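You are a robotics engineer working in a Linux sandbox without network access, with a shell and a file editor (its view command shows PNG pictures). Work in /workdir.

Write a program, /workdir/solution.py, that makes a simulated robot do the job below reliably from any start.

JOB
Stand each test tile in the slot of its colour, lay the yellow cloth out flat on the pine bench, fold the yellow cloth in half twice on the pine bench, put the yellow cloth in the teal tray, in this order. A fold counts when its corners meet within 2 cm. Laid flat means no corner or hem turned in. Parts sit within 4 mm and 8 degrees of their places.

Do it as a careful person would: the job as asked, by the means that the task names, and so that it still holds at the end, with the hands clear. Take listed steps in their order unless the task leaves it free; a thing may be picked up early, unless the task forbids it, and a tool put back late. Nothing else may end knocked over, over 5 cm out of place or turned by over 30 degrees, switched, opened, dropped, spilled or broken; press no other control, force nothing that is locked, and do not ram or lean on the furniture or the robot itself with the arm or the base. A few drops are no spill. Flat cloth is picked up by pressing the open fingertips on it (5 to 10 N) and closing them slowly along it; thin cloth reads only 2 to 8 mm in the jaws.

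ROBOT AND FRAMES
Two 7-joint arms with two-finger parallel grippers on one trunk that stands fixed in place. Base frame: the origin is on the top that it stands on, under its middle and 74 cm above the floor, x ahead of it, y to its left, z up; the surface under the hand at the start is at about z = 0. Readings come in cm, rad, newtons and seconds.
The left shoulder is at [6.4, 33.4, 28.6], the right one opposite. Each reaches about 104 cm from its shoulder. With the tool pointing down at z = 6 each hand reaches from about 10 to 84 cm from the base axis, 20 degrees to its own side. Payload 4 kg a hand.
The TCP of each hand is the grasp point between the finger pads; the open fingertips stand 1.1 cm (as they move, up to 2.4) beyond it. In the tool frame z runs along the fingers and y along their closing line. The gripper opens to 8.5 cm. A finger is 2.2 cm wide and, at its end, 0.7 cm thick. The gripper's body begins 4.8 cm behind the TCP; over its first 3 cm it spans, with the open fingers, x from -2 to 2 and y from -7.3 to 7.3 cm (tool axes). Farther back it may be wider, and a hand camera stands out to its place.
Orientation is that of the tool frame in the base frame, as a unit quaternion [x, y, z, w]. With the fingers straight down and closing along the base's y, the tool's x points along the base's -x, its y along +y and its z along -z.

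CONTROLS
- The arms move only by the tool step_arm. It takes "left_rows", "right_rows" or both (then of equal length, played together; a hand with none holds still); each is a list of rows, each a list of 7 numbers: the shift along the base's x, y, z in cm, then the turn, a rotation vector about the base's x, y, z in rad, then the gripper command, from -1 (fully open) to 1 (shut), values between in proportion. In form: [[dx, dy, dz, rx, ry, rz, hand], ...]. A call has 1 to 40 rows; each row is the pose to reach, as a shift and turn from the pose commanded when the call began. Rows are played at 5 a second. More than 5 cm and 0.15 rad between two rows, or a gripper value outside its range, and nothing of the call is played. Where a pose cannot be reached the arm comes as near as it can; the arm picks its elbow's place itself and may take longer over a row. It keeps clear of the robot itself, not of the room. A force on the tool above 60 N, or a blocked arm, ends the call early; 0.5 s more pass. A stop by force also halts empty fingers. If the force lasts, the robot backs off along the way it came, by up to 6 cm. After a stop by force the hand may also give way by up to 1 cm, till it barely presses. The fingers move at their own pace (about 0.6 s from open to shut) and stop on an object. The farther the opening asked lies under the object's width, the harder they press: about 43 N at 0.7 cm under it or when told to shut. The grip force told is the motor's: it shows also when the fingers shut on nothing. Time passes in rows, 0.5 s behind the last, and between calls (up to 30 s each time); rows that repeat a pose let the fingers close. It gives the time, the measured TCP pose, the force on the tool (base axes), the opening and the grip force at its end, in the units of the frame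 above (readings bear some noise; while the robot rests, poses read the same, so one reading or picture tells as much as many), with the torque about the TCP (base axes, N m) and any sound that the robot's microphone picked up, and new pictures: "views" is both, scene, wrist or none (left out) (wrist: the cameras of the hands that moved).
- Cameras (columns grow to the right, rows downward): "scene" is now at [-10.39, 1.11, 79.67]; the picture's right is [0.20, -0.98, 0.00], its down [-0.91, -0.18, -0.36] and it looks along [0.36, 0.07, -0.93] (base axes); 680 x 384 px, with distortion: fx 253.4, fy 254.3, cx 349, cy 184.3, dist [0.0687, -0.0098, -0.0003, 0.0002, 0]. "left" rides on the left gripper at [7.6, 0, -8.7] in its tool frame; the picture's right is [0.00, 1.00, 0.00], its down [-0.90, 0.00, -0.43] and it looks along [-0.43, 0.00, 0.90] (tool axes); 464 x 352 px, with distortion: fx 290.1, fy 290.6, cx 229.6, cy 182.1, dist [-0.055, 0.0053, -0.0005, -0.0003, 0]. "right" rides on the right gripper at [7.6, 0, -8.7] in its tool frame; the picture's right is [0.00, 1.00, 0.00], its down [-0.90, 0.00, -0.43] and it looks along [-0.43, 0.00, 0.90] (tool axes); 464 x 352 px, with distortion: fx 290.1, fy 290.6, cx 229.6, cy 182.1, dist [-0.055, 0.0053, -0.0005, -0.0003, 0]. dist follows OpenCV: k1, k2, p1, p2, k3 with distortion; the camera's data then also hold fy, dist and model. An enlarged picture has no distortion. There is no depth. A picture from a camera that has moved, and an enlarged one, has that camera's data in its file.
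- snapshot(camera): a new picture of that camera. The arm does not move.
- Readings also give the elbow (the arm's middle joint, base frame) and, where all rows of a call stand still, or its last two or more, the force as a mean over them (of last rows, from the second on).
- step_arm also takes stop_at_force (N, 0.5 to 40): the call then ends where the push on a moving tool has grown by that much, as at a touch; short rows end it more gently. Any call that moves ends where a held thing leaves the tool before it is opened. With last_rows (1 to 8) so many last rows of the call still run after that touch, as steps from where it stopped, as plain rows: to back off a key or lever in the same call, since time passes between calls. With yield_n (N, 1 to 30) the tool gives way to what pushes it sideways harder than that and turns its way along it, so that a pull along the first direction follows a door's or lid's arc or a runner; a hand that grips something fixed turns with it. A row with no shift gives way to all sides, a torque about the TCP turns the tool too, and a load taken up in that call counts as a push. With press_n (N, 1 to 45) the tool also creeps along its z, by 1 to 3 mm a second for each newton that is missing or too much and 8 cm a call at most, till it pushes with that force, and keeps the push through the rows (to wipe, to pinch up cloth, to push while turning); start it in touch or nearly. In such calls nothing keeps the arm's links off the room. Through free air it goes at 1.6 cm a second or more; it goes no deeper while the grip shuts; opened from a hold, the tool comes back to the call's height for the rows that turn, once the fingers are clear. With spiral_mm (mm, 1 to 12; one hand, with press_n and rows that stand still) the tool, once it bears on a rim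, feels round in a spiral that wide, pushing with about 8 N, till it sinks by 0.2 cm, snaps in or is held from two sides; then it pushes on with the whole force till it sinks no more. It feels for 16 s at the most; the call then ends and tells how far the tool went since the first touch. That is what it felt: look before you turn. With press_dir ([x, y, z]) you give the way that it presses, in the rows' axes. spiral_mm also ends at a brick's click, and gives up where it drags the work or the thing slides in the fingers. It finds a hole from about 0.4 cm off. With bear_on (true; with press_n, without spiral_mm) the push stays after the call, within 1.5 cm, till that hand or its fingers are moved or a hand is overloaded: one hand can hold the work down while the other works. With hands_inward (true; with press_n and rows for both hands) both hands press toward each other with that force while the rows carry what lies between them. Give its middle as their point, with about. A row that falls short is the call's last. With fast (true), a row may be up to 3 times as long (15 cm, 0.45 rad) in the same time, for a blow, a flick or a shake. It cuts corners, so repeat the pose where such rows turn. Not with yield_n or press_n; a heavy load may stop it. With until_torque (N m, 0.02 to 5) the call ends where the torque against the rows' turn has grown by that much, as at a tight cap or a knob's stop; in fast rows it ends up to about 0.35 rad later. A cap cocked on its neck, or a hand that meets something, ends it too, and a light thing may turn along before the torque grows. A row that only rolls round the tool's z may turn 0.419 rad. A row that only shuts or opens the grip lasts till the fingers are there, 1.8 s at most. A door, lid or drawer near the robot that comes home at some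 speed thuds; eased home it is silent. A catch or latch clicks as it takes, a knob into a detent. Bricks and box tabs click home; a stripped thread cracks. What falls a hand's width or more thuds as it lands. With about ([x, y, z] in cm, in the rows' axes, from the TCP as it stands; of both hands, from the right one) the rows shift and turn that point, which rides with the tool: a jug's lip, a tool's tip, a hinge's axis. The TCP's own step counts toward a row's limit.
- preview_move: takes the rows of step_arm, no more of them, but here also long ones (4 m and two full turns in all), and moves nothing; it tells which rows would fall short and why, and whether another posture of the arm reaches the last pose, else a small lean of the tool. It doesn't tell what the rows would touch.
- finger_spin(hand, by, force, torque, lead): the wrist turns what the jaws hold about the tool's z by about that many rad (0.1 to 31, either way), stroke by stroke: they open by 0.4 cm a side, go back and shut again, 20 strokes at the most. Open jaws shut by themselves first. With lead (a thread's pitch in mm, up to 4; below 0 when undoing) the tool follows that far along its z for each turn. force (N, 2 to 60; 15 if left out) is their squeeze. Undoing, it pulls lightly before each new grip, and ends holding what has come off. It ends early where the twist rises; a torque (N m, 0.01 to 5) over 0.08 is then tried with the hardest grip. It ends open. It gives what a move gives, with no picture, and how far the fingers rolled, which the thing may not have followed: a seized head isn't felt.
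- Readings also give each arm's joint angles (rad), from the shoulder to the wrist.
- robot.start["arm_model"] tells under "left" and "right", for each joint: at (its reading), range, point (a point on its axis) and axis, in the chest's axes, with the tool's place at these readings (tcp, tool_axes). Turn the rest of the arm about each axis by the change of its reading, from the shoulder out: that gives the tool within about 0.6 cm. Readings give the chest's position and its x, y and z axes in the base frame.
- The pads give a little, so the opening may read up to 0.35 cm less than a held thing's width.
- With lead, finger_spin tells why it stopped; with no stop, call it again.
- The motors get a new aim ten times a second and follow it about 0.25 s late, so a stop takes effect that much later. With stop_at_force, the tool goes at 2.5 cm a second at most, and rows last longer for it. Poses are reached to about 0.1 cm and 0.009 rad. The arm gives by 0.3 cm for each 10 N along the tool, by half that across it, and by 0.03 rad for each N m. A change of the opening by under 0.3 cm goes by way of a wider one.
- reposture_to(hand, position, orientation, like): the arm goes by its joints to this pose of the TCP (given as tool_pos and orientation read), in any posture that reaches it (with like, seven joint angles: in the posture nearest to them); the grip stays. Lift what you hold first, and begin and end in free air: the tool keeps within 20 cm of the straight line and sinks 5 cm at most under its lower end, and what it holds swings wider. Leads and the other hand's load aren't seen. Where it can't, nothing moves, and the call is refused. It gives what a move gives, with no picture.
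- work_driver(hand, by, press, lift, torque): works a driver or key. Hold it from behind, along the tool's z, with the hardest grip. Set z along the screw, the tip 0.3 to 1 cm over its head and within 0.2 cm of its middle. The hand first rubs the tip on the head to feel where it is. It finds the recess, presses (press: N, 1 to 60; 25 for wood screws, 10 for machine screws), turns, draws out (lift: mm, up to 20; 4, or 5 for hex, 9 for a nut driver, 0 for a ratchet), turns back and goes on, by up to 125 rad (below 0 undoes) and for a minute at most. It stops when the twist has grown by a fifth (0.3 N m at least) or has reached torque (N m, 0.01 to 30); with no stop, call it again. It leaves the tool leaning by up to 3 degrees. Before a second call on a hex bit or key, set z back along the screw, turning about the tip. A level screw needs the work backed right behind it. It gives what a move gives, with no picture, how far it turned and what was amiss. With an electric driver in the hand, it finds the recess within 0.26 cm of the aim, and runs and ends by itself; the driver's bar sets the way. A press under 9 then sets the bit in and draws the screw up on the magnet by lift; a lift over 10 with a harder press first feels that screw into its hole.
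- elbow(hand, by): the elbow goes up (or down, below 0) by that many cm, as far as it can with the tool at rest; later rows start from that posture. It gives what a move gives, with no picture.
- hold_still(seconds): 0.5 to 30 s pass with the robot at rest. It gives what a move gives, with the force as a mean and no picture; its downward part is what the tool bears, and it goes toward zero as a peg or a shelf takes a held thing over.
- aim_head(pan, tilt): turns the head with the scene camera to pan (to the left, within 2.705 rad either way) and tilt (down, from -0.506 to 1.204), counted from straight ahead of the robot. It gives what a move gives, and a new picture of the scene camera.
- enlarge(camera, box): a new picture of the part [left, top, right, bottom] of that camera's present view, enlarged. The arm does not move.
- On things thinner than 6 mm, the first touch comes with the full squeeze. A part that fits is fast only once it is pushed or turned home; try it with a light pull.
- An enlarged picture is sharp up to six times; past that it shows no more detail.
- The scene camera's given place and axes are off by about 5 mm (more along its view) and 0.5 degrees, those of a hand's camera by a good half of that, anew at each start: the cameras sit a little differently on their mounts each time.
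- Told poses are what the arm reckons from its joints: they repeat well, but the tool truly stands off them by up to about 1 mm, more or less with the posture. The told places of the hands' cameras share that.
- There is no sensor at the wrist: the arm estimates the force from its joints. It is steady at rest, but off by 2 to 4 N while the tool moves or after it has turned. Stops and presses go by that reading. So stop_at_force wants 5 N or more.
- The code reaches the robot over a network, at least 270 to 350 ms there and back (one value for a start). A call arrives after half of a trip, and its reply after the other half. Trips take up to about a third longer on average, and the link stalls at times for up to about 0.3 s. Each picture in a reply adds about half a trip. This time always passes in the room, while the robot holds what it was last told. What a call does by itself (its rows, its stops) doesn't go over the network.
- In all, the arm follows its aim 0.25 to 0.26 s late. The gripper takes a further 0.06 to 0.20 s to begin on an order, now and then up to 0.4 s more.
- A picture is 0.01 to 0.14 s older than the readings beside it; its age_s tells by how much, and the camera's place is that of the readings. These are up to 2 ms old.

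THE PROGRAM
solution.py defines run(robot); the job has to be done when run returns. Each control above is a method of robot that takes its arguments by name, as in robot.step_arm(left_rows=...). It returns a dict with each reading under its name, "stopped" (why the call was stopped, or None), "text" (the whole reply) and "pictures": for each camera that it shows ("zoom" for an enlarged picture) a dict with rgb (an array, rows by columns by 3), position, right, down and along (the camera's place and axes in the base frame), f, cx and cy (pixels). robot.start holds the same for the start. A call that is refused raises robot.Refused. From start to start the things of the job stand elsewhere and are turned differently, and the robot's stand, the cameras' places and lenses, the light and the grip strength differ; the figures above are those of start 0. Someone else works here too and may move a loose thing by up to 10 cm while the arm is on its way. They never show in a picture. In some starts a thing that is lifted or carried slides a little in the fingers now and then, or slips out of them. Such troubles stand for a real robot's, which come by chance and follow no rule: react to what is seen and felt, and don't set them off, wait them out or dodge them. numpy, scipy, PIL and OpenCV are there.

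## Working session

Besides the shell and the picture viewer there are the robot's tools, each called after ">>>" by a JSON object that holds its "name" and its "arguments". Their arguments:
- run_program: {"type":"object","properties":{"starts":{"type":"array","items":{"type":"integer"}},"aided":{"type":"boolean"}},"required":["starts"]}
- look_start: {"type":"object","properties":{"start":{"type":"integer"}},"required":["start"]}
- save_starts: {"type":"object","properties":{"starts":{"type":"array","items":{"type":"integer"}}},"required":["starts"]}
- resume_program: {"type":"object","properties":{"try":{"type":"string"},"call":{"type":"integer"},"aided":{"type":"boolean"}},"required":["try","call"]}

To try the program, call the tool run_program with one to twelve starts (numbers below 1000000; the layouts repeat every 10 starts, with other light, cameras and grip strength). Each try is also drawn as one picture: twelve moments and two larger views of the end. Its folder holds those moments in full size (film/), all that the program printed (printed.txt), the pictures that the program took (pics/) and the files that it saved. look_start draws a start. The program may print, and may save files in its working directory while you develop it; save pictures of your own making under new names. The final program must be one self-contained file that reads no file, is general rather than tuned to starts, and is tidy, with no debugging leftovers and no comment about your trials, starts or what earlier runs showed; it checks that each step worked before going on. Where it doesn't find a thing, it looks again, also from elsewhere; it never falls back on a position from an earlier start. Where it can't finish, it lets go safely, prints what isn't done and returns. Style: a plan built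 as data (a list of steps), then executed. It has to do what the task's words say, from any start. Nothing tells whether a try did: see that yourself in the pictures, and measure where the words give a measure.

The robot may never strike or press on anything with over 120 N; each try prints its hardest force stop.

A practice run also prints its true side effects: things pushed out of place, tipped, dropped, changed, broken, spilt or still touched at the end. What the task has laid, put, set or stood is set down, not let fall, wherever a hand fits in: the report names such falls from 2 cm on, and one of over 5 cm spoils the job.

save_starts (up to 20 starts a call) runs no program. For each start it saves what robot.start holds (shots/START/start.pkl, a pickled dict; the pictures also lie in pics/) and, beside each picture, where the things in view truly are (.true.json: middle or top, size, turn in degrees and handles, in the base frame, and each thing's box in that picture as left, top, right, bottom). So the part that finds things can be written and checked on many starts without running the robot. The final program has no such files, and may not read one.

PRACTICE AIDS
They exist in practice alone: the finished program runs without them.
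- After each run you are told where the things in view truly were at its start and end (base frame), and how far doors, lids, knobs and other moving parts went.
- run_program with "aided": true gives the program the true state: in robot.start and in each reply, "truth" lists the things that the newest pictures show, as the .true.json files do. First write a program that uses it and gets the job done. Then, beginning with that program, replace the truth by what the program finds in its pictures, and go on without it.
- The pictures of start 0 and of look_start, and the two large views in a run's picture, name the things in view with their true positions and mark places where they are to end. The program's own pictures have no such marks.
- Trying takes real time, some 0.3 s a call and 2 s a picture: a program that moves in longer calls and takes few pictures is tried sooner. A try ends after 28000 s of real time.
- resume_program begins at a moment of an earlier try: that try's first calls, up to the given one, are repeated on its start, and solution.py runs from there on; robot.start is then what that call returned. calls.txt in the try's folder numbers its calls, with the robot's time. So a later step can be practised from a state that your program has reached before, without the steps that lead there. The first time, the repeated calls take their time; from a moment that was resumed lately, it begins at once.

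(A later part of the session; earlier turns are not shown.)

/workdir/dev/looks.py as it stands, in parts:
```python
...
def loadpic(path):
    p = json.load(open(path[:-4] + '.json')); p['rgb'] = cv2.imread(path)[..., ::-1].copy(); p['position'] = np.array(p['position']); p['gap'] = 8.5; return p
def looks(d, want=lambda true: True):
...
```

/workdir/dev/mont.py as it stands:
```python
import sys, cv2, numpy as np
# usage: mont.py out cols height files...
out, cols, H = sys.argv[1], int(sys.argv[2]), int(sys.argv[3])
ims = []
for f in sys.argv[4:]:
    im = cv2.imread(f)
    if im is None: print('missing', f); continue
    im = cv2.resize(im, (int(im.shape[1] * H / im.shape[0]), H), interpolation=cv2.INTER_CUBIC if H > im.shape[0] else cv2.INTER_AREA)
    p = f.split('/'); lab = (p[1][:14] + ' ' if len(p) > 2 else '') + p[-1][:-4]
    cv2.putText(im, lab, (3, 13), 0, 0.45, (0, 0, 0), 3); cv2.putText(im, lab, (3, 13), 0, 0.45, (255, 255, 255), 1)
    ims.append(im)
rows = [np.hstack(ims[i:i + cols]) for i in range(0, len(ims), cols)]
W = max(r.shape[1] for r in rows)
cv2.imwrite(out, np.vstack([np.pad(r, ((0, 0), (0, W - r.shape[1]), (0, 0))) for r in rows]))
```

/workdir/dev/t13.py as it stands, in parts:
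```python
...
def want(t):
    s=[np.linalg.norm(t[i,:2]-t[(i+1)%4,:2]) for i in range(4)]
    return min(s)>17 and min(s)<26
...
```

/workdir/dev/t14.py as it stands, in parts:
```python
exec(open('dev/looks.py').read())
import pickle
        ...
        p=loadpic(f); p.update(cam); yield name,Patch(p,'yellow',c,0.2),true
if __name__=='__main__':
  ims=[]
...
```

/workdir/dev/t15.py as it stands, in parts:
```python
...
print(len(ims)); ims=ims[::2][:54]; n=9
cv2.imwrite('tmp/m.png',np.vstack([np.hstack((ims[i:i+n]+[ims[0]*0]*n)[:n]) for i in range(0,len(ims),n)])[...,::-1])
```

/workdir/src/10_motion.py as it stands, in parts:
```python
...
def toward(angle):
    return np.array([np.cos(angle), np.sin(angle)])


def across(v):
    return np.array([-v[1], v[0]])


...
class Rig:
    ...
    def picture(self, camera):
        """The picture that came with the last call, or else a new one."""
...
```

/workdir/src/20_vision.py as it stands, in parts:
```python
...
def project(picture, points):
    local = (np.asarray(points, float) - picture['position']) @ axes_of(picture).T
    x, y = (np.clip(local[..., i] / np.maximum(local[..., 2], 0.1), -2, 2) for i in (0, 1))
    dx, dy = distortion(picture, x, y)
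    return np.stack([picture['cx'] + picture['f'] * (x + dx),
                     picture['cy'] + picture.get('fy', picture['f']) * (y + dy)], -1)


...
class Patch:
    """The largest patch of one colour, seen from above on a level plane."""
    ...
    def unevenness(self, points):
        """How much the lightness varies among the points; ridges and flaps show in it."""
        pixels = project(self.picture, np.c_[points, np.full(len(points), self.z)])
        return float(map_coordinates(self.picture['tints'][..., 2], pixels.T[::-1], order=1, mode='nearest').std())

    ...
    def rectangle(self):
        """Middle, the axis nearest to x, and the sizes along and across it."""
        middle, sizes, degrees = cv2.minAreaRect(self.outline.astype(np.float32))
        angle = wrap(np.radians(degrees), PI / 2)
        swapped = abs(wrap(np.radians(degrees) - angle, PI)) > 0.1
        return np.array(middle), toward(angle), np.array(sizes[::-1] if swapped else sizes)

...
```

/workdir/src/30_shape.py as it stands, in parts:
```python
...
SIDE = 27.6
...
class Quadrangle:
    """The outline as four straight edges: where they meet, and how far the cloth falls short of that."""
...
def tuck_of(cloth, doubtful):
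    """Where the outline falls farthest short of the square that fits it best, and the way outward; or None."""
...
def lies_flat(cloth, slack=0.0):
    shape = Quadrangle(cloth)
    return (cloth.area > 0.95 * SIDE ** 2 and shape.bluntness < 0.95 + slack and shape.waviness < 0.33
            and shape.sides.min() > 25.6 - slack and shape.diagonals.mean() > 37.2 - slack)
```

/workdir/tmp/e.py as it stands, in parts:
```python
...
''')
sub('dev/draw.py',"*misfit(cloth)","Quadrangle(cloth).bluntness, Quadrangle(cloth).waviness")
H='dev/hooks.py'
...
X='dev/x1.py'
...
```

```bash
cd /workdir; cat > dev/t16.py <<'E'
exec(open('dev/looks.py').read())
import pickle
from multiprocessing import Pool
def one(d):
    out=[]
    try:
        for name,P,true,f in looks(d):
            out.append((name,f,P.origin+P.HALF,true,{k:P.picture[k] for k in ('position','right','down','along')},P.area/SIDE**2))
    except Exception as e: print(d,repr(e))
    return out
if __name__=='__main__':
    ds=sorted(sum((glob.glob('runs/%s_*'%r) for r in sys.argv[2:]),[]))
    out=sum(Pool(2).map(one,ds),[])
    pickle.dump(out,open(sys.argv[1],'wb')); print(len(out))
E
time python3 dev/t16.py tmp/all38.pkl 036 038
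cat > dev/t17.py <<'E'
exec(open('dev/looks.py').read())
import pickle
def patches(fn,want):
    for name,f,c,true,cam,area in pickle.load(open(fn,'rb')):
        if want(area,true):
            p=loadpic(f); p.update(cam); yield name,Patch(p,'yellow',c,0.2),true
def square_residuals(t):
    best=None
    for flip in (1,-1):
        S=np.array([[1,1],[-1,1],[-1,-1],[1,-1]])[::flip]*SIDE/2; X=t[:,:2]-t[:,:2].mean(0)
        a=np.arctan2((S[:,0]*X[:,1]-S[:,1]*X[:,0]).sum(),(S*X).sum()); R=np.c_[toward(a),across(toward(a))]
        r=np.linalg.norm(X-S@R.T,axis=1)
        if best is None or r.sum()<best.sum(): best=r
    return best
E
cat > dev/t18.py <<'E'
exec(open('dev/t17.py').read())
rows=[]
for name,P,t in patches(sys.argv[1],lambda a,t:a>0.945):
    q=Quadrangle(P); r=square_residuals(t); inner=P.origin+np.argwhere(P.depths>1.0)[::20,::-1]*P.CELL
    rows.append((r.max(),name,'res %.1f zmax %.1f | area %.3f blunt %.2f wav %.2f side %.1f diag %.1f %.1f tipres %.1f'%(r.max(),t[:,2].max(),P.area/SIDE**2,q.bluntness,q.waviness,q.sides.min(),*sorted(q.diagonals),square_residuals(q.tips).max()),lies_flat(P)))
for r in sorted(rows): print(r[1][2:].ljust(15),r[2],'FLAT'*int(r[3]))
E
python3 dev/t18.py tmp/all38.pkl
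```

```text
411
6_start19 8     res 0.3 zmax 0.3 | area 0.989 blunt 0.50 wav 0.09 side 26.7 diag 38.0 38.1 tipres 0.6 FLAT
8_start28 10    res 0.4 zmax 0.7 | area 1.007 blunt 0.40 wav 0.11 side 26.9 diag 38.4 38.6 tipres 0.4 FLAT
8_start30 15    res 0.4 zmax 0.5 | area 0.997 blunt 0.37 wav 0.10 side 26.8 diag 38.1 38.1 tipres 0.6 FLAT
6_start14 19    res 0.5 zmax 0.3 | area 0.992 blunt 0.43 wav 0.09 side 26.5 diag 38.0 38.2 tipres 0.7 FLAT
8_start32 5     res 0.5 zmax 0.1 | area 0.984 blunt 0.58 wav 0.12 side 26.6 diag 37.7 38.0 tipres 0.8 FLAT
6_start23 25    res 0.5 zmax 0.2 | area 0.990 blunt 0.79 wav 0.08 side 26.7 diag 37.6 38.3 tipres 0.7 FLAT
6_start15 18    res 0.5 zmax 0.1 | area 0.987 blunt 0.68 wav 0.11 side 26.6 diag 37.7 37.8 tipres 0.7 FLAT
6_start14 10    res 0.6 zmax 0.7 | area 0.984 blunt 0.36 wav 0.12 side 26.4 diag 38.0 38.4 tipres 0.7 FLAT
8_start25 20    res 0.6 zmax 0.3 | area 0.985 blunt 0.69 wav 0.13 side 26.4 diag 37.5 37.9 tipres 0.8 FLAT
8_start31 9     res 0.7 zmax 0.2 | area 0.972 blunt 0.71 wav 0.18 side 26.3 diag 37.2 38.1 tipres 1.0 FLAT
6_start21 10    res 0.7 zmax 1.0 | area 0.984 blunt 0.82 wav 0.10 side 26.3 diag 37.4 37.6 tipres 0.8 FLAT
6_start22 7     res 0.7 zmax 0.5 | area 0.962 blunt 0.61 wav 0.34 side 26.3 diag 37.4 37.9 tipres 1.0 
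6_start20 10    res 0.8 zmax 0.7 | area 0.980 blunt 0.97 wav 0.16 side 25.8 diag 37.5 37.6 tipres 1.1 
6_start18 6     res 0.8 zmax 0.8 | area 0.980 blunt 0.54 wav 0.10 side 26.2 diag 37.7 37.7 tipres 0.8 FLAT
6_start14 31    res 0.8 zmax 0.3 | area 0.982 blunt 0.71 wav 0.11 side 25.8 diag 37.1 37.8 tipres 1.2 FLAT
8_start35 11    res 0.8 zmax 0.6 | area 0.966 blunt 0.94 wav 0.26 side 26.2 diag 37.4 38.0 tipres 1.0 FLAT
8_start29 12    res 0.8 zmax 1.0 | area 0.987 blunt 0.85 wav 0.12 side 26.4 diag 37.5 38.1 tipres 0.8 FLAT
6_start19 23    res 0.8 zmax 1.5 | area 0.997 blunt 0.79 wav 0.13 side 26.4 diag 37.7 38.3 tipres 0.8 FLAT
6_start23 6     res 0.8 zmax 1.4 | area 0.964 blunt 0.88 wav 0.13 side 26.3 diag 36.9 37.9 tipres 1.1 FLAT
6_start13 8     res 0.9 zmax 0.8 | area 0.981 blunt 0.76 wav 0.21 side 26.7 diag 37.4 38.4 tipres 0.9 FLAT
6_start21 9     res 0.9 zmax 1.0 | area 0.968 blunt 0.99 wav 0.13 side 26.1 diag 37.0 37.3 tipres 1.1 
8_start27 7     res 0.9 zmax 0.6 | area 0.968 blunt 0.97 wav 0.23 side 25.6 diag 37.4 37.9 tipres 1.2 
6_start15 7     res 0.9 zmax 0.5 | area 0.970 blunt 0.96 wav 0.15 side 26.0 diag 37.3 37.5 tipres 1.1 
6_start20 19    res 0.9 zmax 0.5 | area 0.991 blunt 0.84 wav 0.09 side 26.5 diag 37.1 38.3 tipres 1.1 FLAT
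8_start25 9     res 0.9 zmax 0.4 | area 0.993 blunt 0.54 wav 0.13 side 26.3 diag 37.3 38.4 tipres 1.0 FLAT
6_start12 7     res 1.0 zmax 1.1 | area 0.983 blunt 0.66 wav 0.11 side 26.1 diag 37.4 38.1 tipres 1.1 FLAT
6_start20 9     res 1.0 zmax 0.2 | area 0.955 blunt 1.13 wav 0.35 side 25.9 diag 37.0 37.2 tipres 1.2 
8_start31 7     res 1.0 zmax 0.3 | area 0.949 blunt 0.72 wav 0.49 side 25.8 diag 37.6 37.8 tipres 1.0 
6_start16 10    res 1.1 zmax 0.5 | area 0.981 blunt 0.68 wav 0.15 side 25.7 diag 37.3 37.9 tipres 1.2 FLAT
6_start14 18    res 1.1 zmax 0.4 | area 0.971 blunt 1.04 wav 0.17 side 25.5 diag 36.9 37.8 tipres 1.4 
8_start28 9     res 1.3 zmax 0.7 | area 0.973 blunt 0.85 wav 0.19 side 25.0 diag 37.3 37.7 tipres 1.4 
6_start13 22    res 1.4 zmax 1.9 | area 0.972 blunt 0.84 wav 0.12 side 25.9 diag 37.2 37.8 tipres 1.1 FLAT
8_start34 20    res 1.5 zmax 1.1 | area 1.000 blunt 1.26 wav 0.08 side 26.1 diag 37.1 38.4 tipres 1.1 
8_start34 21    res 1.6 zmax 1.0 | area 1.000 blunt 1.26 wav 0.10 side 25.8 diag 37.0 38.4 tipres 1.3 
8_start34 19    res 1.6 zmax 1.0 | area 0.996 blunt 1.41 wav 0.08 side 25.9 diag 36.9 38.3 tipres 1.3 
8_start34 16    res 1.7 zmax 1.6 | area 0.997 blunt 1.29 wav 0.09 side 26.1 diag 36.9 38.2 tipres 1.3 
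6_start15 17    res 1.8 zmax 0.2 | area 0.953 blunt 1.22 wav 0.14 side 23.9 diag 36.5 36.5 tipres 2.0 
8_start33 19    res 1.8 zmax 1.8 | area 0.956 blunt 0.71 wav 0.21 side 25.2 diag 35.9 38.2 tipres 2.1 
8_start34 17    res 1.8 zmax 1.0 | area 0.947 blunt 1.15 wav 0.24 side 25.1 diag 36.8 37.0 tipres 1.4 
8_start25 8     res 2.0 zmax 0.6 | area 0.953 blunt 0.91 wav 0.34 side 24.9 diag 35.5 38.2 tipres 2.1 
8_start26 15    res 2.0 zmax 0.4 | area 0.984 blunt 1.71 wav 0.11 side 25.0 diag 36.9 37.5 tipres 1.5 
8_start26 12    res 2.1 zmax 0.6 | area 0.966 blunt 1.78 wav 0.10 side 25.7 diag 36.7 37.3 tipres 1.4 
8_start26 16    res 2.1 zmax 0.4 | area 0.983 blunt 2.27 wav 0.10 side 25.0 diag 36.9 37.4 tipres 1.5 
8_start28 7     res 2.1 zmax 0.7 | area 0.972 blunt 0.82 wav 0.18 side 25.1 diag 37.3 37.8 tipres 1.4 
8_start26 17    res 2.4 zmax 0.5 | area 0.949 blunt 3.11 wav 0.45 side 23.1 diag 34.9 37.3 tipres 2.9 
6_start16 9     res 2.5 zmax 0.2 | area 0.955 blunt 1.77 wav 0.22 side 23.4 diag 35.6 37.6 tipres 2.6 
8_start30 11    res 2.6 zmax 0.5 | area 0.961 blunt 1.67 wav 0.57 side 24.6 diag 36.4 37.2 tipres 1.8 
8_start30 12    res 2.6 zmax 0.5 | area 0.951 blunt 0.50 wav 0.25 side 24.7 diag 36.7 38.0 tipres 1.7 
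8_start28 8     res 2.6 zmax 0.7 | area 0.972 blunt 0.82 wav 0.18 side 25.1 diag 37.3 37.8 tipres 1.4 
6_start13 21    res 3.0 zmax 2.4 | area 0.963 blunt 1.60 wav 0.14 side 23.4 diag 35.7 37.7 tipres 2.6 
8_start33 17    res 3.2 zmax 1.7 | area 0.972 blunt 2.63 wav 0.11 side 25.0 diag 35.9 37.7 tipres 1.9 
6_start16 8     res 3.3 zmax 0.3 | area 0.959 blunt 2.39 wav 0.28 side 23.6 diag 34.8 37.7 tipres 3.1 
8_start33 18    res 3.4 zmax 1.8 | area 0.984 blunt 2.51 wav 0.09 side 25.4 diag 36.0 38.3 tipres 2.1 
6_start17 26    res 4.0 zmax 0.6 | area 0.985 blunt 2.40 wav 0.11 side 25.5 diag 35.8 38.5 tipres 2.2 
8_start26 21    res 4.4 zmax 0.7 | area 0.985 blunt 2.57 wav 0.25 side 23.3 diag 35.5 38.0 tipres 2.8 
8_start26 20    res 4.5 zmax 0.6 | area 0.945 blunt 3.15 wav 0.32 side 22.8 diag 34.2 36.9 tipres 2.9 
6_start23 20    res 5.3 zmax 0.4 | area 0.958 blunt 2.00 wav 0.61 side 23.0 diag 35.3 37.9 tipres 2.9 
6_start23 24    res 5.7 zmax 0.4 | area 0.959 blunt 2.71 wav 0.40 side 22.5 diag 34.6 38.2 tipres 3.5 
real	0m25.071s
user	0m38.696s
sys	0m5.930s
```

```bash
cd /workdir; cat > dev/t19.py <<'E'
exec(open('dev/t17.py').read()); exec(open('dev/draw.py').read())
ims=[]
for name,P,t in patches(sys.argv[1],lambda a,t:a>0.83):
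    if not any(name.startswith(s) for s in sys.argv[2:]) or lies_flat(P): continue
    m=P.middle; g=np.arange(-17,17,0.125); X,Y=np.meshgrid(-g,-g,indexing='ij')
    px=project(P.picture,np.dstack([X+m[0],Y+m[1],0*X+.2])).astype(np.float32); im=cv2.remap(P.picture['rgb'][...,::-1].copy(),px,None,cv2.INTER_CUBIC)
    at=lambda p:(int((17-(p[1]-m[1]))*8),int((17-(p[0]-m[0]))*8))
    for c in t: cv2.circle(im,at(c),3,(0,120,0),1); cv2.putText(im,'%.1f'%c[2],(at(c)[0]-8+(18 if c[1]>m[1] else -22),at(c)[1]+(18 if c[0]>m[0] else -10)),0,0.4,(0,70,0),1)
    k=tuck_of(P,[])
    if k: cv2.arrowedLine(im,at(k[0]-3*k[1]),at(k[0]),(255,0,0),1)
    cv2.putText(im,name[4:]+' A%.2f b%.1f'%(P.area/SIDE**2,Quadrangle(P).bluntness),(40,136),0,0.45,(0,0,0),1); ims.append(im)
ims+=[0*ims[0]]*(-len(ims)%7)
cv2.imwrite('tmp/m.png',np.vstack([np.hstack(ims[i:i+7]) for i in range(0,len(ims),7)]))
E
python3 dev/t19.py tmp/all38.pkl 038_start28 038_start29 038_start30 038_start31 038_start33 038_start35
```

```text
(no output)
```

View /workdir/tmp/m.png

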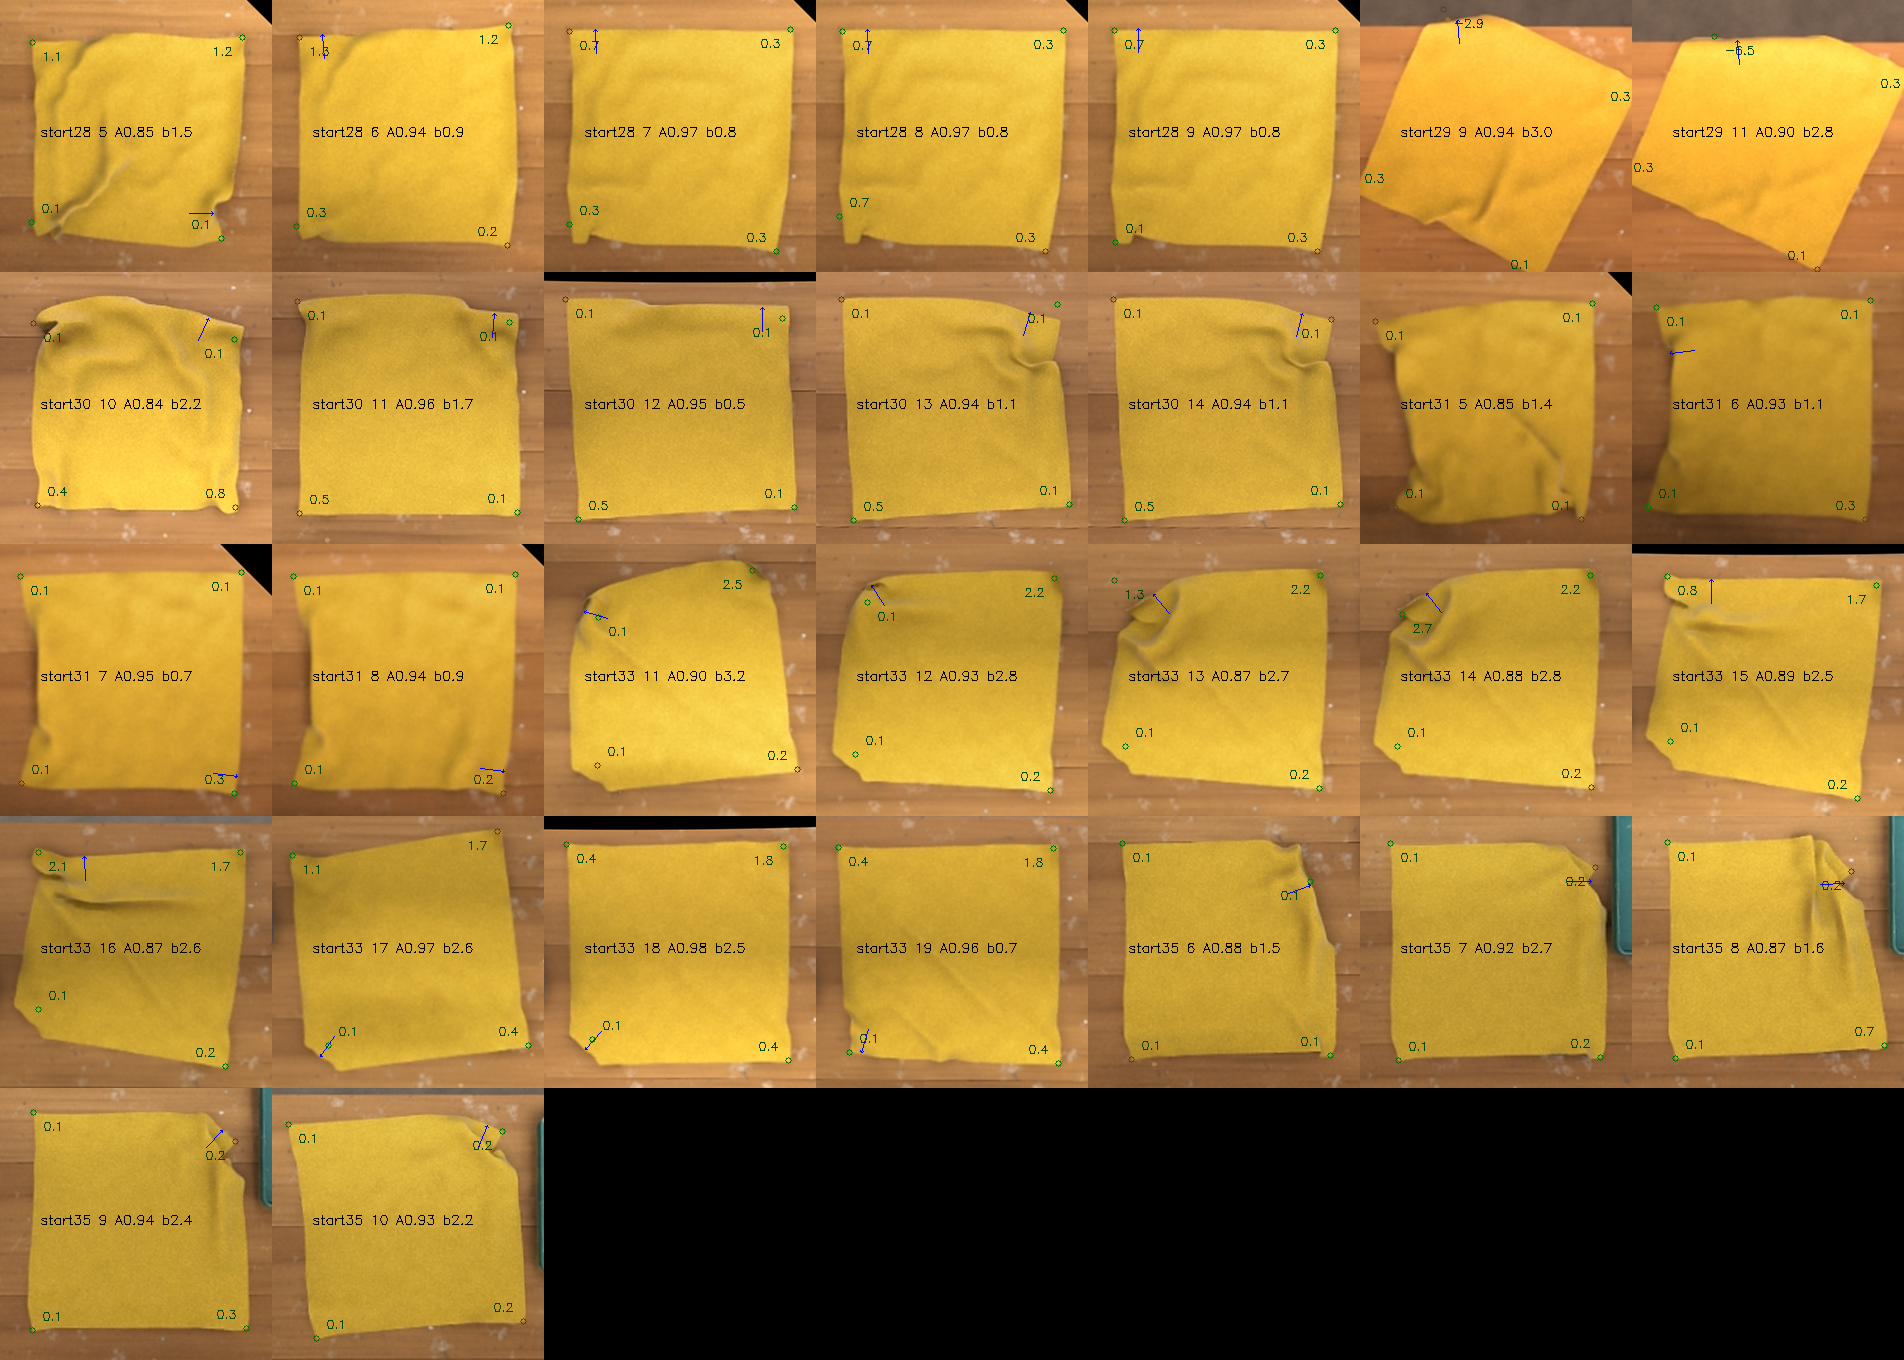

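```bash
cd /workdir; cat > dev/t20.py <<'E'
exec(open('dev/t17.py').read()); exec(open('dev/draw.py').read())
def pairs(t):
    d=cdist(t,t); return min(max(d[0,1],d[2,3]),max(d[0,3],d[1,2]))
rows=[];ims=[]
for name,P,t in patches(sys.argv[1],lambda a,t:(0.44<a<0.58 and pairs(t)<5.5 and cdist(t,t).max()>22) or (a<0.33 and cdist(t,t).max()<7)):
    q=Quadrangle(P); inner=P.origin+np.argwhere(P.depths>1.0)[::5,::-1]*P.CELL; packet=P.area<0.4*SIDE**2
    e=cdist(t,t).max() if packet else pairs(t)
    rows.append((packet,e,name,'err %.1f zmax %.1f | area %.3f size %s blunt %.2f wav %.2f sides %s diag %.1f %.1f uneven %.3f'%(e,t[:,2].max(),P.area/SIDE**2,np.sort(P.rectangle()[2]).round(1),q.bluntness,q.waviness,np.sort(q.sides).round(1),*sorted(q.diagonals),P.unevenness(inner))))
for r in sorted(rows): print(r[2][2:].ljust(13),r[3])
E
python3 dev/t20.py tmp/all38.pkl
```

```text
8_start25 15  err 0.4 zmax 0.2 | area 0.494 size [14.2 27.8] blunt 0.65 wav 0.27 sides [13.2 13.4 26.2 26.9] diag 29.5 29.9 uneven 0.163
8_start28 12  err 0.4 zmax 0.2 | area 0.515 size [14.2 28.1] blunt 0.99 wav 0.09 sides [12.9 13.3 27.2 27.3] diag 29.9 30.6 uneven 0.073
8_start32 7   err 0.5 zmax 0.2 | area 0.515 size [14.3 27.9] blunt 0.54 wav 0.12 sides [13.2 13.4 27.4 27.4] diag 30.4 30.5 uneven 0.065
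8_start31 11  err 0.5 zmax 0.5 | area 0.508 size [14.3 27.8] blunt 0.65 wav 0.09 sides [13.2 13.4 26.9 26.9] diag 30.0 30.1 uneven 0.069
8_start25 14  err 0.5 zmax 0.2 | area 0.503 size [14.1 27.9] blunt 0.62 wav 0.24 sides [13.4 13.4 26.4 27. ] diag 29.7 30.1 uneven 0.161
8_start25 13  err 0.6 zmax 0.3 | area 0.514 size [14.4 28.2] blunt 0.61 wav 0.11 sides [13.4 13.4 27.2 27.4] diag 30.2 30.5 uneven 0.157
8_start30 17  err 0.6 zmax 0.7 | area 0.510 size [14.  28.1] blunt 0.50 wav 0.06 sides [13.  13.3 27.2 27.4] diag 30.1 30.4 uneven 0.034
8_start33 21  err 0.7 zmax 0.3 | area 0.505 size [14.2 28.1] blunt 0.62 wav 0.15 sides [13.  13.1 26.8 27.6] diag 30.1 30.3 uneven 0.052
6_start19 10  err 0.8 zmax 0.3 | area 0.510 size [14.1 28.3] blunt 0.84 wav 0.07 sides [12.6 13.4 27.2 27.7] diag 30.2 30.5 uneven 0.036
8_start25 11  err 0.9 zmax 0.3 | area 0.520 size [14.2 28.5] blunt 0.58 wav 0.09 sides [13.3 13.4 27.2 27.7] diag 30.4 30.6 uneven 0.160
6_start15 9   err 0.9 zmax 0.7 | area 0.503 size [14.2 27.8] blunt 1.02 wav 0.17 sides [12.6 13.4 26.8 27. ] diag 29.4 30.3 uneven 0.115
8_start25 22  err 0.9 zmax 0.9 | area 0.517 size [14.3 28.2] blunt 0.44 wav 0.11 sides [13.4 13.6 27.2 27.3] diag 30.2 30.6 uneven 0.159
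6_start20 12  err 1.0 zmax 0.3 | area 0.506 size [14.1 28.6] blunt 0.49 wav 0.12 sides [12.9 13.3 27.3 28.1] diag 30.1 31.2 uneven 0.042
8_start35 13  err 1.0 zmax 0.4 | area 0.507 size [14.1 27.9] blunt 0.50 wav 0.11 sides [13.4 13.4 26.8 27. ] diag 29.8 30.4 uneven 0.064
6_start23 8   err 1.0 zmax 0.4 | area 0.501 size [14. 28.] blunt 0.61 wav 0.07 sides [12.8 13.1 26.8 27.4] diag 29.8 30.3 uneven 0.049
6_start23 27  err 1.0 zmax 0.1 | area 0.500 size [13.9 28.3] blunt 0.61 wav 0.09 sides [13.  13.2 26.9 27.7] diag 29.7 30.8 uneven 0.049
6_start21 12  err 1.1 zmax 1.3 | area 0.501 size [13.9 28.2] blunt 0.95 wav 0.08 sides [12.8 13.2 26.6 27.6] diag 29.8 30.2 uneven 0.054
6_start13 10  err 1.1 zmax 0.1 | area 0.505 size [13.8 28.1] blunt 0.51 wav 0.07 sides [13.  13.4 26.9 27.5] diag 30.1 30.3 uneven 0.052
8_start30 19  err 1.3 zmax 0.5 | area 0.497 size [14.  27.9] blunt 0.56 wav 0.11 sides [13.1 13.3 26.6 27.4] diag 29.9 30.2 uneven 0.037
6_start18 8   err 1.3 zmax 0.2 | area 0.503 size [14.  27.9] blunt 0.58 wav 0.08 sides [13.  13.2 26.8 27.4] diag 30.0 30.2 uneven 0.128
8_start30 20  err 1.3 zmax 0.6 | area 0.494 size [13.9 27.7] blunt 0.60 wav 0.17 sides [12.9 13.3 26.8 27.1] diag 29.8 30.1 uneven 0.033
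8_start29 14  err 1.3 zmax 1.3 | area 0.498 size [14.4 27.6] blunt 0.92 wav 0.31 sides [13.3 13.5 26.1 26.8] diag 29.6 29.7 uneven 0.080
8_start25 16  err 1.3 zmax 0.1 | area 0.489 size [14.1 27.5] blunt 0.92 wav 0.23 sides [13.  13.2 25.7 26.9] diag 29.3 29.4 uneven 0.158
6_start16 12  err 1.3 zmax 0.7 | area 0.495 size [13.9 28.1] blunt 0.94 wav 0.11 sides [12.2 13.3 26.7 27.8] diag 30.1 30.1 uneven 0.051
8_start29 16  err 1.6 zmax 1.2 | area 0.497 size [14.4 27.7] blunt 0.97 wav 0.30 sides [13.4 13.5 25.9 26.8] diag 29.6 29.6 uneven 0.080
6_start12 9   err 1.6 zmax 0.8 | area 0.510 size [14.1 28. ] blunt 0.80 wav 0.07 sides [13.2 13.3 26.8 27.4] diag 30.1 30.2 uneven 0.043
6_start20 21  err 1.7 zmax 0.6 | area 0.484 size [13.6 28.6] blunt 1.35 wav 0.18 sides [11.  11.2 27.3 27.9] diag 29.7 29.8 uneven 0.052
6_start19 25  err 1.7 zmax 1.7 | area 0.510 size [14.1 28.2] blunt 0.91 wav 0.09 sides [12.6 13.3 27.3 27.7] diag 30.2 30.6 uneven 0.036
6_start22 9   err 1.8 zmax 0.6 | area 0.485 size [13.7 28.2] blunt 1.09 wav 0.14 sides [12.2 13.  27.  27. ] diag 29.3 30.2 uneven 0.095
8_start25 17  err 1.8 zmax 0.1 | area 0.484 size [14.3 27.1] blunt 0.76 wav 0.26 sides [12.9 13.  26.2 26.2] diag 29.1 29.4 uneven 0.153
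6_start13 24  err 2.3 zmax 1.9 | area 0.504 size [13.9 28. ] blunt 0.48 wav 0.07 sides [13.2 13.3 26.7 27.6] diag 30.2 30.2 uneven 0.053
6_start14 12  err 2.4 zmax 0.3 | area 0.504 size [13.9 28.6] blunt 0.94 wav 0.18 sides [13.4 13.4 26.8 27.6] diag 30.3 30.4 uneven 0.054
8_start27 9   err 2.4 zmax 0.4 | area 0.501 size [14.  28.6] blunt 1.09 wav 0.17 sides [11.9 13.5 27.  28.3] diag 30.3 30.5 uneven 0.036
6_start15 20  err 2.9 zmax 0.5 | area 0.479 size [13.8 28.8] blunt 1.71 wav 0.17 sides [10.  12.7 26.1 28.2] diag 29.2 29.6 uneven 0.127
6_start15 22  err 2.9 zmax 0.3 | area 0.464 size [14.  27.4] blunt 1.68 wav 0.14 sides [ 9.8 12.9 26.2 26.5] diag 28.1 29.2 uneven 0.149
8_start25 18  err 3.0 zmax 0.1 | area 0.491 size [14.1 27.4] blunt 0.62 wav 0.30 sides [12.9 13.3 26.3 26.5] diag 29.2 29.8 uneven 0.154
6_start14 21  err 3.1 zmax 0.3 | area 0.496 size [13.9 28.5] blunt 1.13 wav 0.30 sides [12.5 13.2 27.  27.3] diag 30.0 30.1 uneven 0.054
8_start29 17  err 3.9 zmax 1.1 | area 0.481 size [14.6 27.2] blunt 2.11 wav 0.23 sides [11.1 13.5 25.9 26.3] diag 28.7 28.9 uneven 0.106
8_start35 15  err 4.7 zmax 0.3 | area 0.489 size [14.5 27.9] blunt 1.70 wav 0.56 sides [13.2 13.8 24.  26.6] diag 28.1 29.2 uneven 0.072
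8_start32 12  err 0.6 zmax 0.7 | area 0.259 size [13.8 14.4] blunt 0.44 wav 0.06 sides [13.3 13.4 13.5 13.6] diag 18.9 19.1 uneven 0.053
8_start31 16  err 0.8 zmax 0.8 | area 0.260 size [14.  14.2] blunt 0.66 wav 0.07 sides [13.1 13.4 13.4 13.5] diag 18.8 19.0 uneven 0.051
6_start12 14  err 0.8 zmax 0.9 | area 0.259 size [14. 14.] blunt 0.44 wav 0.05 sides [13.1 13.4 13.5 13.8] diag 18.9 19.2 uneven 0.039
8_start28 17  err 1.1 zmax 0.7 | area 0.245 size [14. 14.] blunt 0.95 wav 0.19 sides [11.1 12.9 13.4 13.5] diag 17.4 18.5 uneven 0.040
8_start32 9   err 1.2 zmax 0.3 | area 0.270 size [14.2 14.6] blunt 0.50 wav 0.07 sides [13.4 13.5 13.7 13.9] diag 19.2 19.3 uneven 0.049
6_start12 11  err 1.3 zmax 0.3 | area 0.264 size [14.2 14.5] blunt 0.86 wav 0.08 sides [12.9 13.1 13.7 13.7] diag 18.7 19.1 uneven 0.046
6_start21 17  err 1.4 zmax 1.8 | area 0.249 size [13.6 14.2] blunt 0.49 wav 0.07 sides [12.8 12.8 13.3 13.5] diag 18.1 19.0 uneven 0.042
8_start29 21  err 1.5 zmax 1.9 | area 0.245 size [13.8 14. ] blunt 0.94 wav 0.34 sides [13.  13.2 13.4 13.5] diag 18.8 18.8 uneven 0.055
8_start29 18  err 1.6 zmax 1.3 | area 0.269 size [14.3 14.5] blunt 0.56 wav 0.07 sides [13.3 13.4 13.6 13.8] diag 19.1 19.2 uneven 0.055
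8_start31 13  err 1.7 zmax 0.4 | area 0.269 size [14.4 14.5] blunt 0.59 wav 0.08 sides [13.  13.4 13.8 13.8] diag 19.0 19.2 uneven 0.080
8_start28 14  err 1.8 zmax 0.3 | area 0.264 size [14.4 14.8] blunt 1.44 wav 0.17 sides [11.6 13.  13.2 14. ] diag 17.7 18.9 uneven 0.044
6_start19 30  err 1.8 zmax 1.5 | area 0.261 size [14.  14.8] blunt 1.16 wav 0.09 sides [12.2 12.7 13.1 14.5] diag 18.3 18.8 uneven 0.029
6_start21 14  err 2.3 zmax 1.4 | area 0.265 size [14.4 14.6] blunt 1.01 wav 0.10 sides [12.9 13.2 13.4 13.6] diag 18.3 19.3 uneven 0.039
6_start23 29  err 2.4 zmax 0.3 | area 0.264 size [14.3 14.8] blunt 1.56 wav 0.10 sides [12.9 13.  13.1 13.4] diag 18.4 18.6 uneven 0.052
6_start13 12  err 2.4 zmax 0.1 | area 0.257 size [14.1 14.3] blunt 0.75 wav 0.13 sides [13.  13.1 13.4 13.5] diag 18.6 18.9 uneven 0.040
6_start20 27  err 2.5 zmax 0.8 | area 0.269 size [14.6 15. ] blunt 1.27 wav 0.24 sides [12.3 12.9 13.4 14.5] diag 18.6 18.8 uneven 0.058
6_start20 26  err 2.5 zmax 0.8 | area 0.270 size [14.6 15. ] blunt 1.38 wav 0.21 sides [12.2 13.  13.2 14.5] diag 18.6 18.8 uneven 0.059
6_start13 15  err 2.6 zmax 0.5 | area 0.265 size [14.4 15.1] blunt 1.66 wav 0.10 sides [12.8 13.  13.3 13.4] diag 18.5 18.6 uneven 0.040
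6_start16 17  err 2.7 zmax 0.6 | area 0.254 size [14.  14.3] blunt 0.68 wav 0.13 sides [12.6 13.2 13.2 13.3] diag 18.4 18.6 uneven 0.045
6_start16 14  err 2.8 zmax 0.1 | area 0.265 size [14.6 14.7] blunt 1.30 wav 0.17 sides [12.2 12.9 13.4 14.1] diag 18.5 18.7 uneven 0.066
6_start20 23  err 2.9 zmax 0.7 | area 0.270 size [14.9 15. ] blunt 1.47 wav 0.25 sides [11.9 13.  13.4 14.5] diag 18.5 18.7 uneven 0.067
6_start19 12  err 3.0 zmax 0.7 | area 0.270 size [14.1 15.6] blunt 1.31 wav 0.17 sides [12.2 13.  13.4 14.9] diag 18.8 19.0 uneven 0.039
6_start22 11  err 3.0 zmax 0.2 | area 0.250 size [14.1 14.3] blunt 1.00 wav 0.25 sides [12.7 13.  13.  13.1] diag 17.9 18.7 uneven 0.084
6_start22 14  err 3.1 zmax 0.7 | area 0.245 size [14. 14.] blunt 0.78 wav 0.18 sides [12.7 13.  13.  13.2] diag 17.8 18.9 uneven 0.114
6_start20 14  err 3.4 zmax 0.5 | area 0.274 size [14.8 15.7] blunt 1.71 wav 0.39 sides [11.8 12.7 13.5 15. ] diag 18.6 19.0 uneven 0.051
8_start35 22  err 3.5 zmax 0.3 | area 0.267 size [14.4 14.8] blunt 1.04 wav 0.19 sides [12.4 13.  13.3 14.3] diag 18.5 18.9 uneven 0.085
8_start27 11  err 3.6 zmax 0.4 | area 0.267 size [14.  15.4] blunt 1.82 wav 0.10 sides [12.5 13.2 13.2 14.1] diag 18.7 18.8 uneven 0.052
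6_start19 27  err 3.6 zmax 0.4 | area 0.256 size [14.1 14.2] blunt 0.48 wav 0.05 sides [13.  13.2 13.2 13.7] diag 18.6 19.1 uneven 0.030
8_start35 21  err 3.6 zmax 0.3 | area 0.265 size [14.4 14.9] blunt 1.16 wav 0.21 sides [12.2 13.1 13.2 14.5] diag 18.4 19.0 uneven 0.090
8_start35 19  err 3.8 zmax 0.3 | area 0.266 size [14.5 14.8] blunt 1.30 wav 0.15 sides [12.5 12.7 13.2 14.3] diag 18.4 18.8 uneven 0.103
8_start35 20  err 3.8 zmax 0.3 | area 0.265 size [14.5 14.7] blunt 1.31 wav 0.17 sides [12.3 12.9 13.  14.3] diag 18.2 18.8 uneven 0.097
8_start35 16  err 4.2 zmax 0.3 | area 0.267 size [14.8 14.9] blunt 0.57 wav 0.19 sides [12.1 13.3 14.4 14.4] diag 19.0 19.3 uneven 0.122
```

```bash
cd /workdir
python3 - <<'E'
import json,glob
for s in range(10):
    T=json.load(open(glob.glob('shots/%d/pics/*scene.true.json'%s)[0])); T=T if isinstance(T,list) else T['truth'] if 'truth' in T else list(T.values())[0]
    print(s,[(t['name'][:9],[round(v) for v in t.get('centre',t.get('top',[0,0]))[:2]],t.get('yaw')) for t in T if any(k in t['name'] for k in('tile','rest','board','tray'))])
print([(t['name'],t.get('size')) for t in T])
E
python3 dev/mont.py tmp/m.png 2 500 $(ls runs/038_start24/pics/*right.png | sed -n 2,3p) $(ls runs/038_start25/pics/*right.png | sed -n 2,3p)
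```

```text
Traceback (most recent call last):
  File "<stdin>", line 4, in <module>
TypeError: 'float' object is not iterable
```

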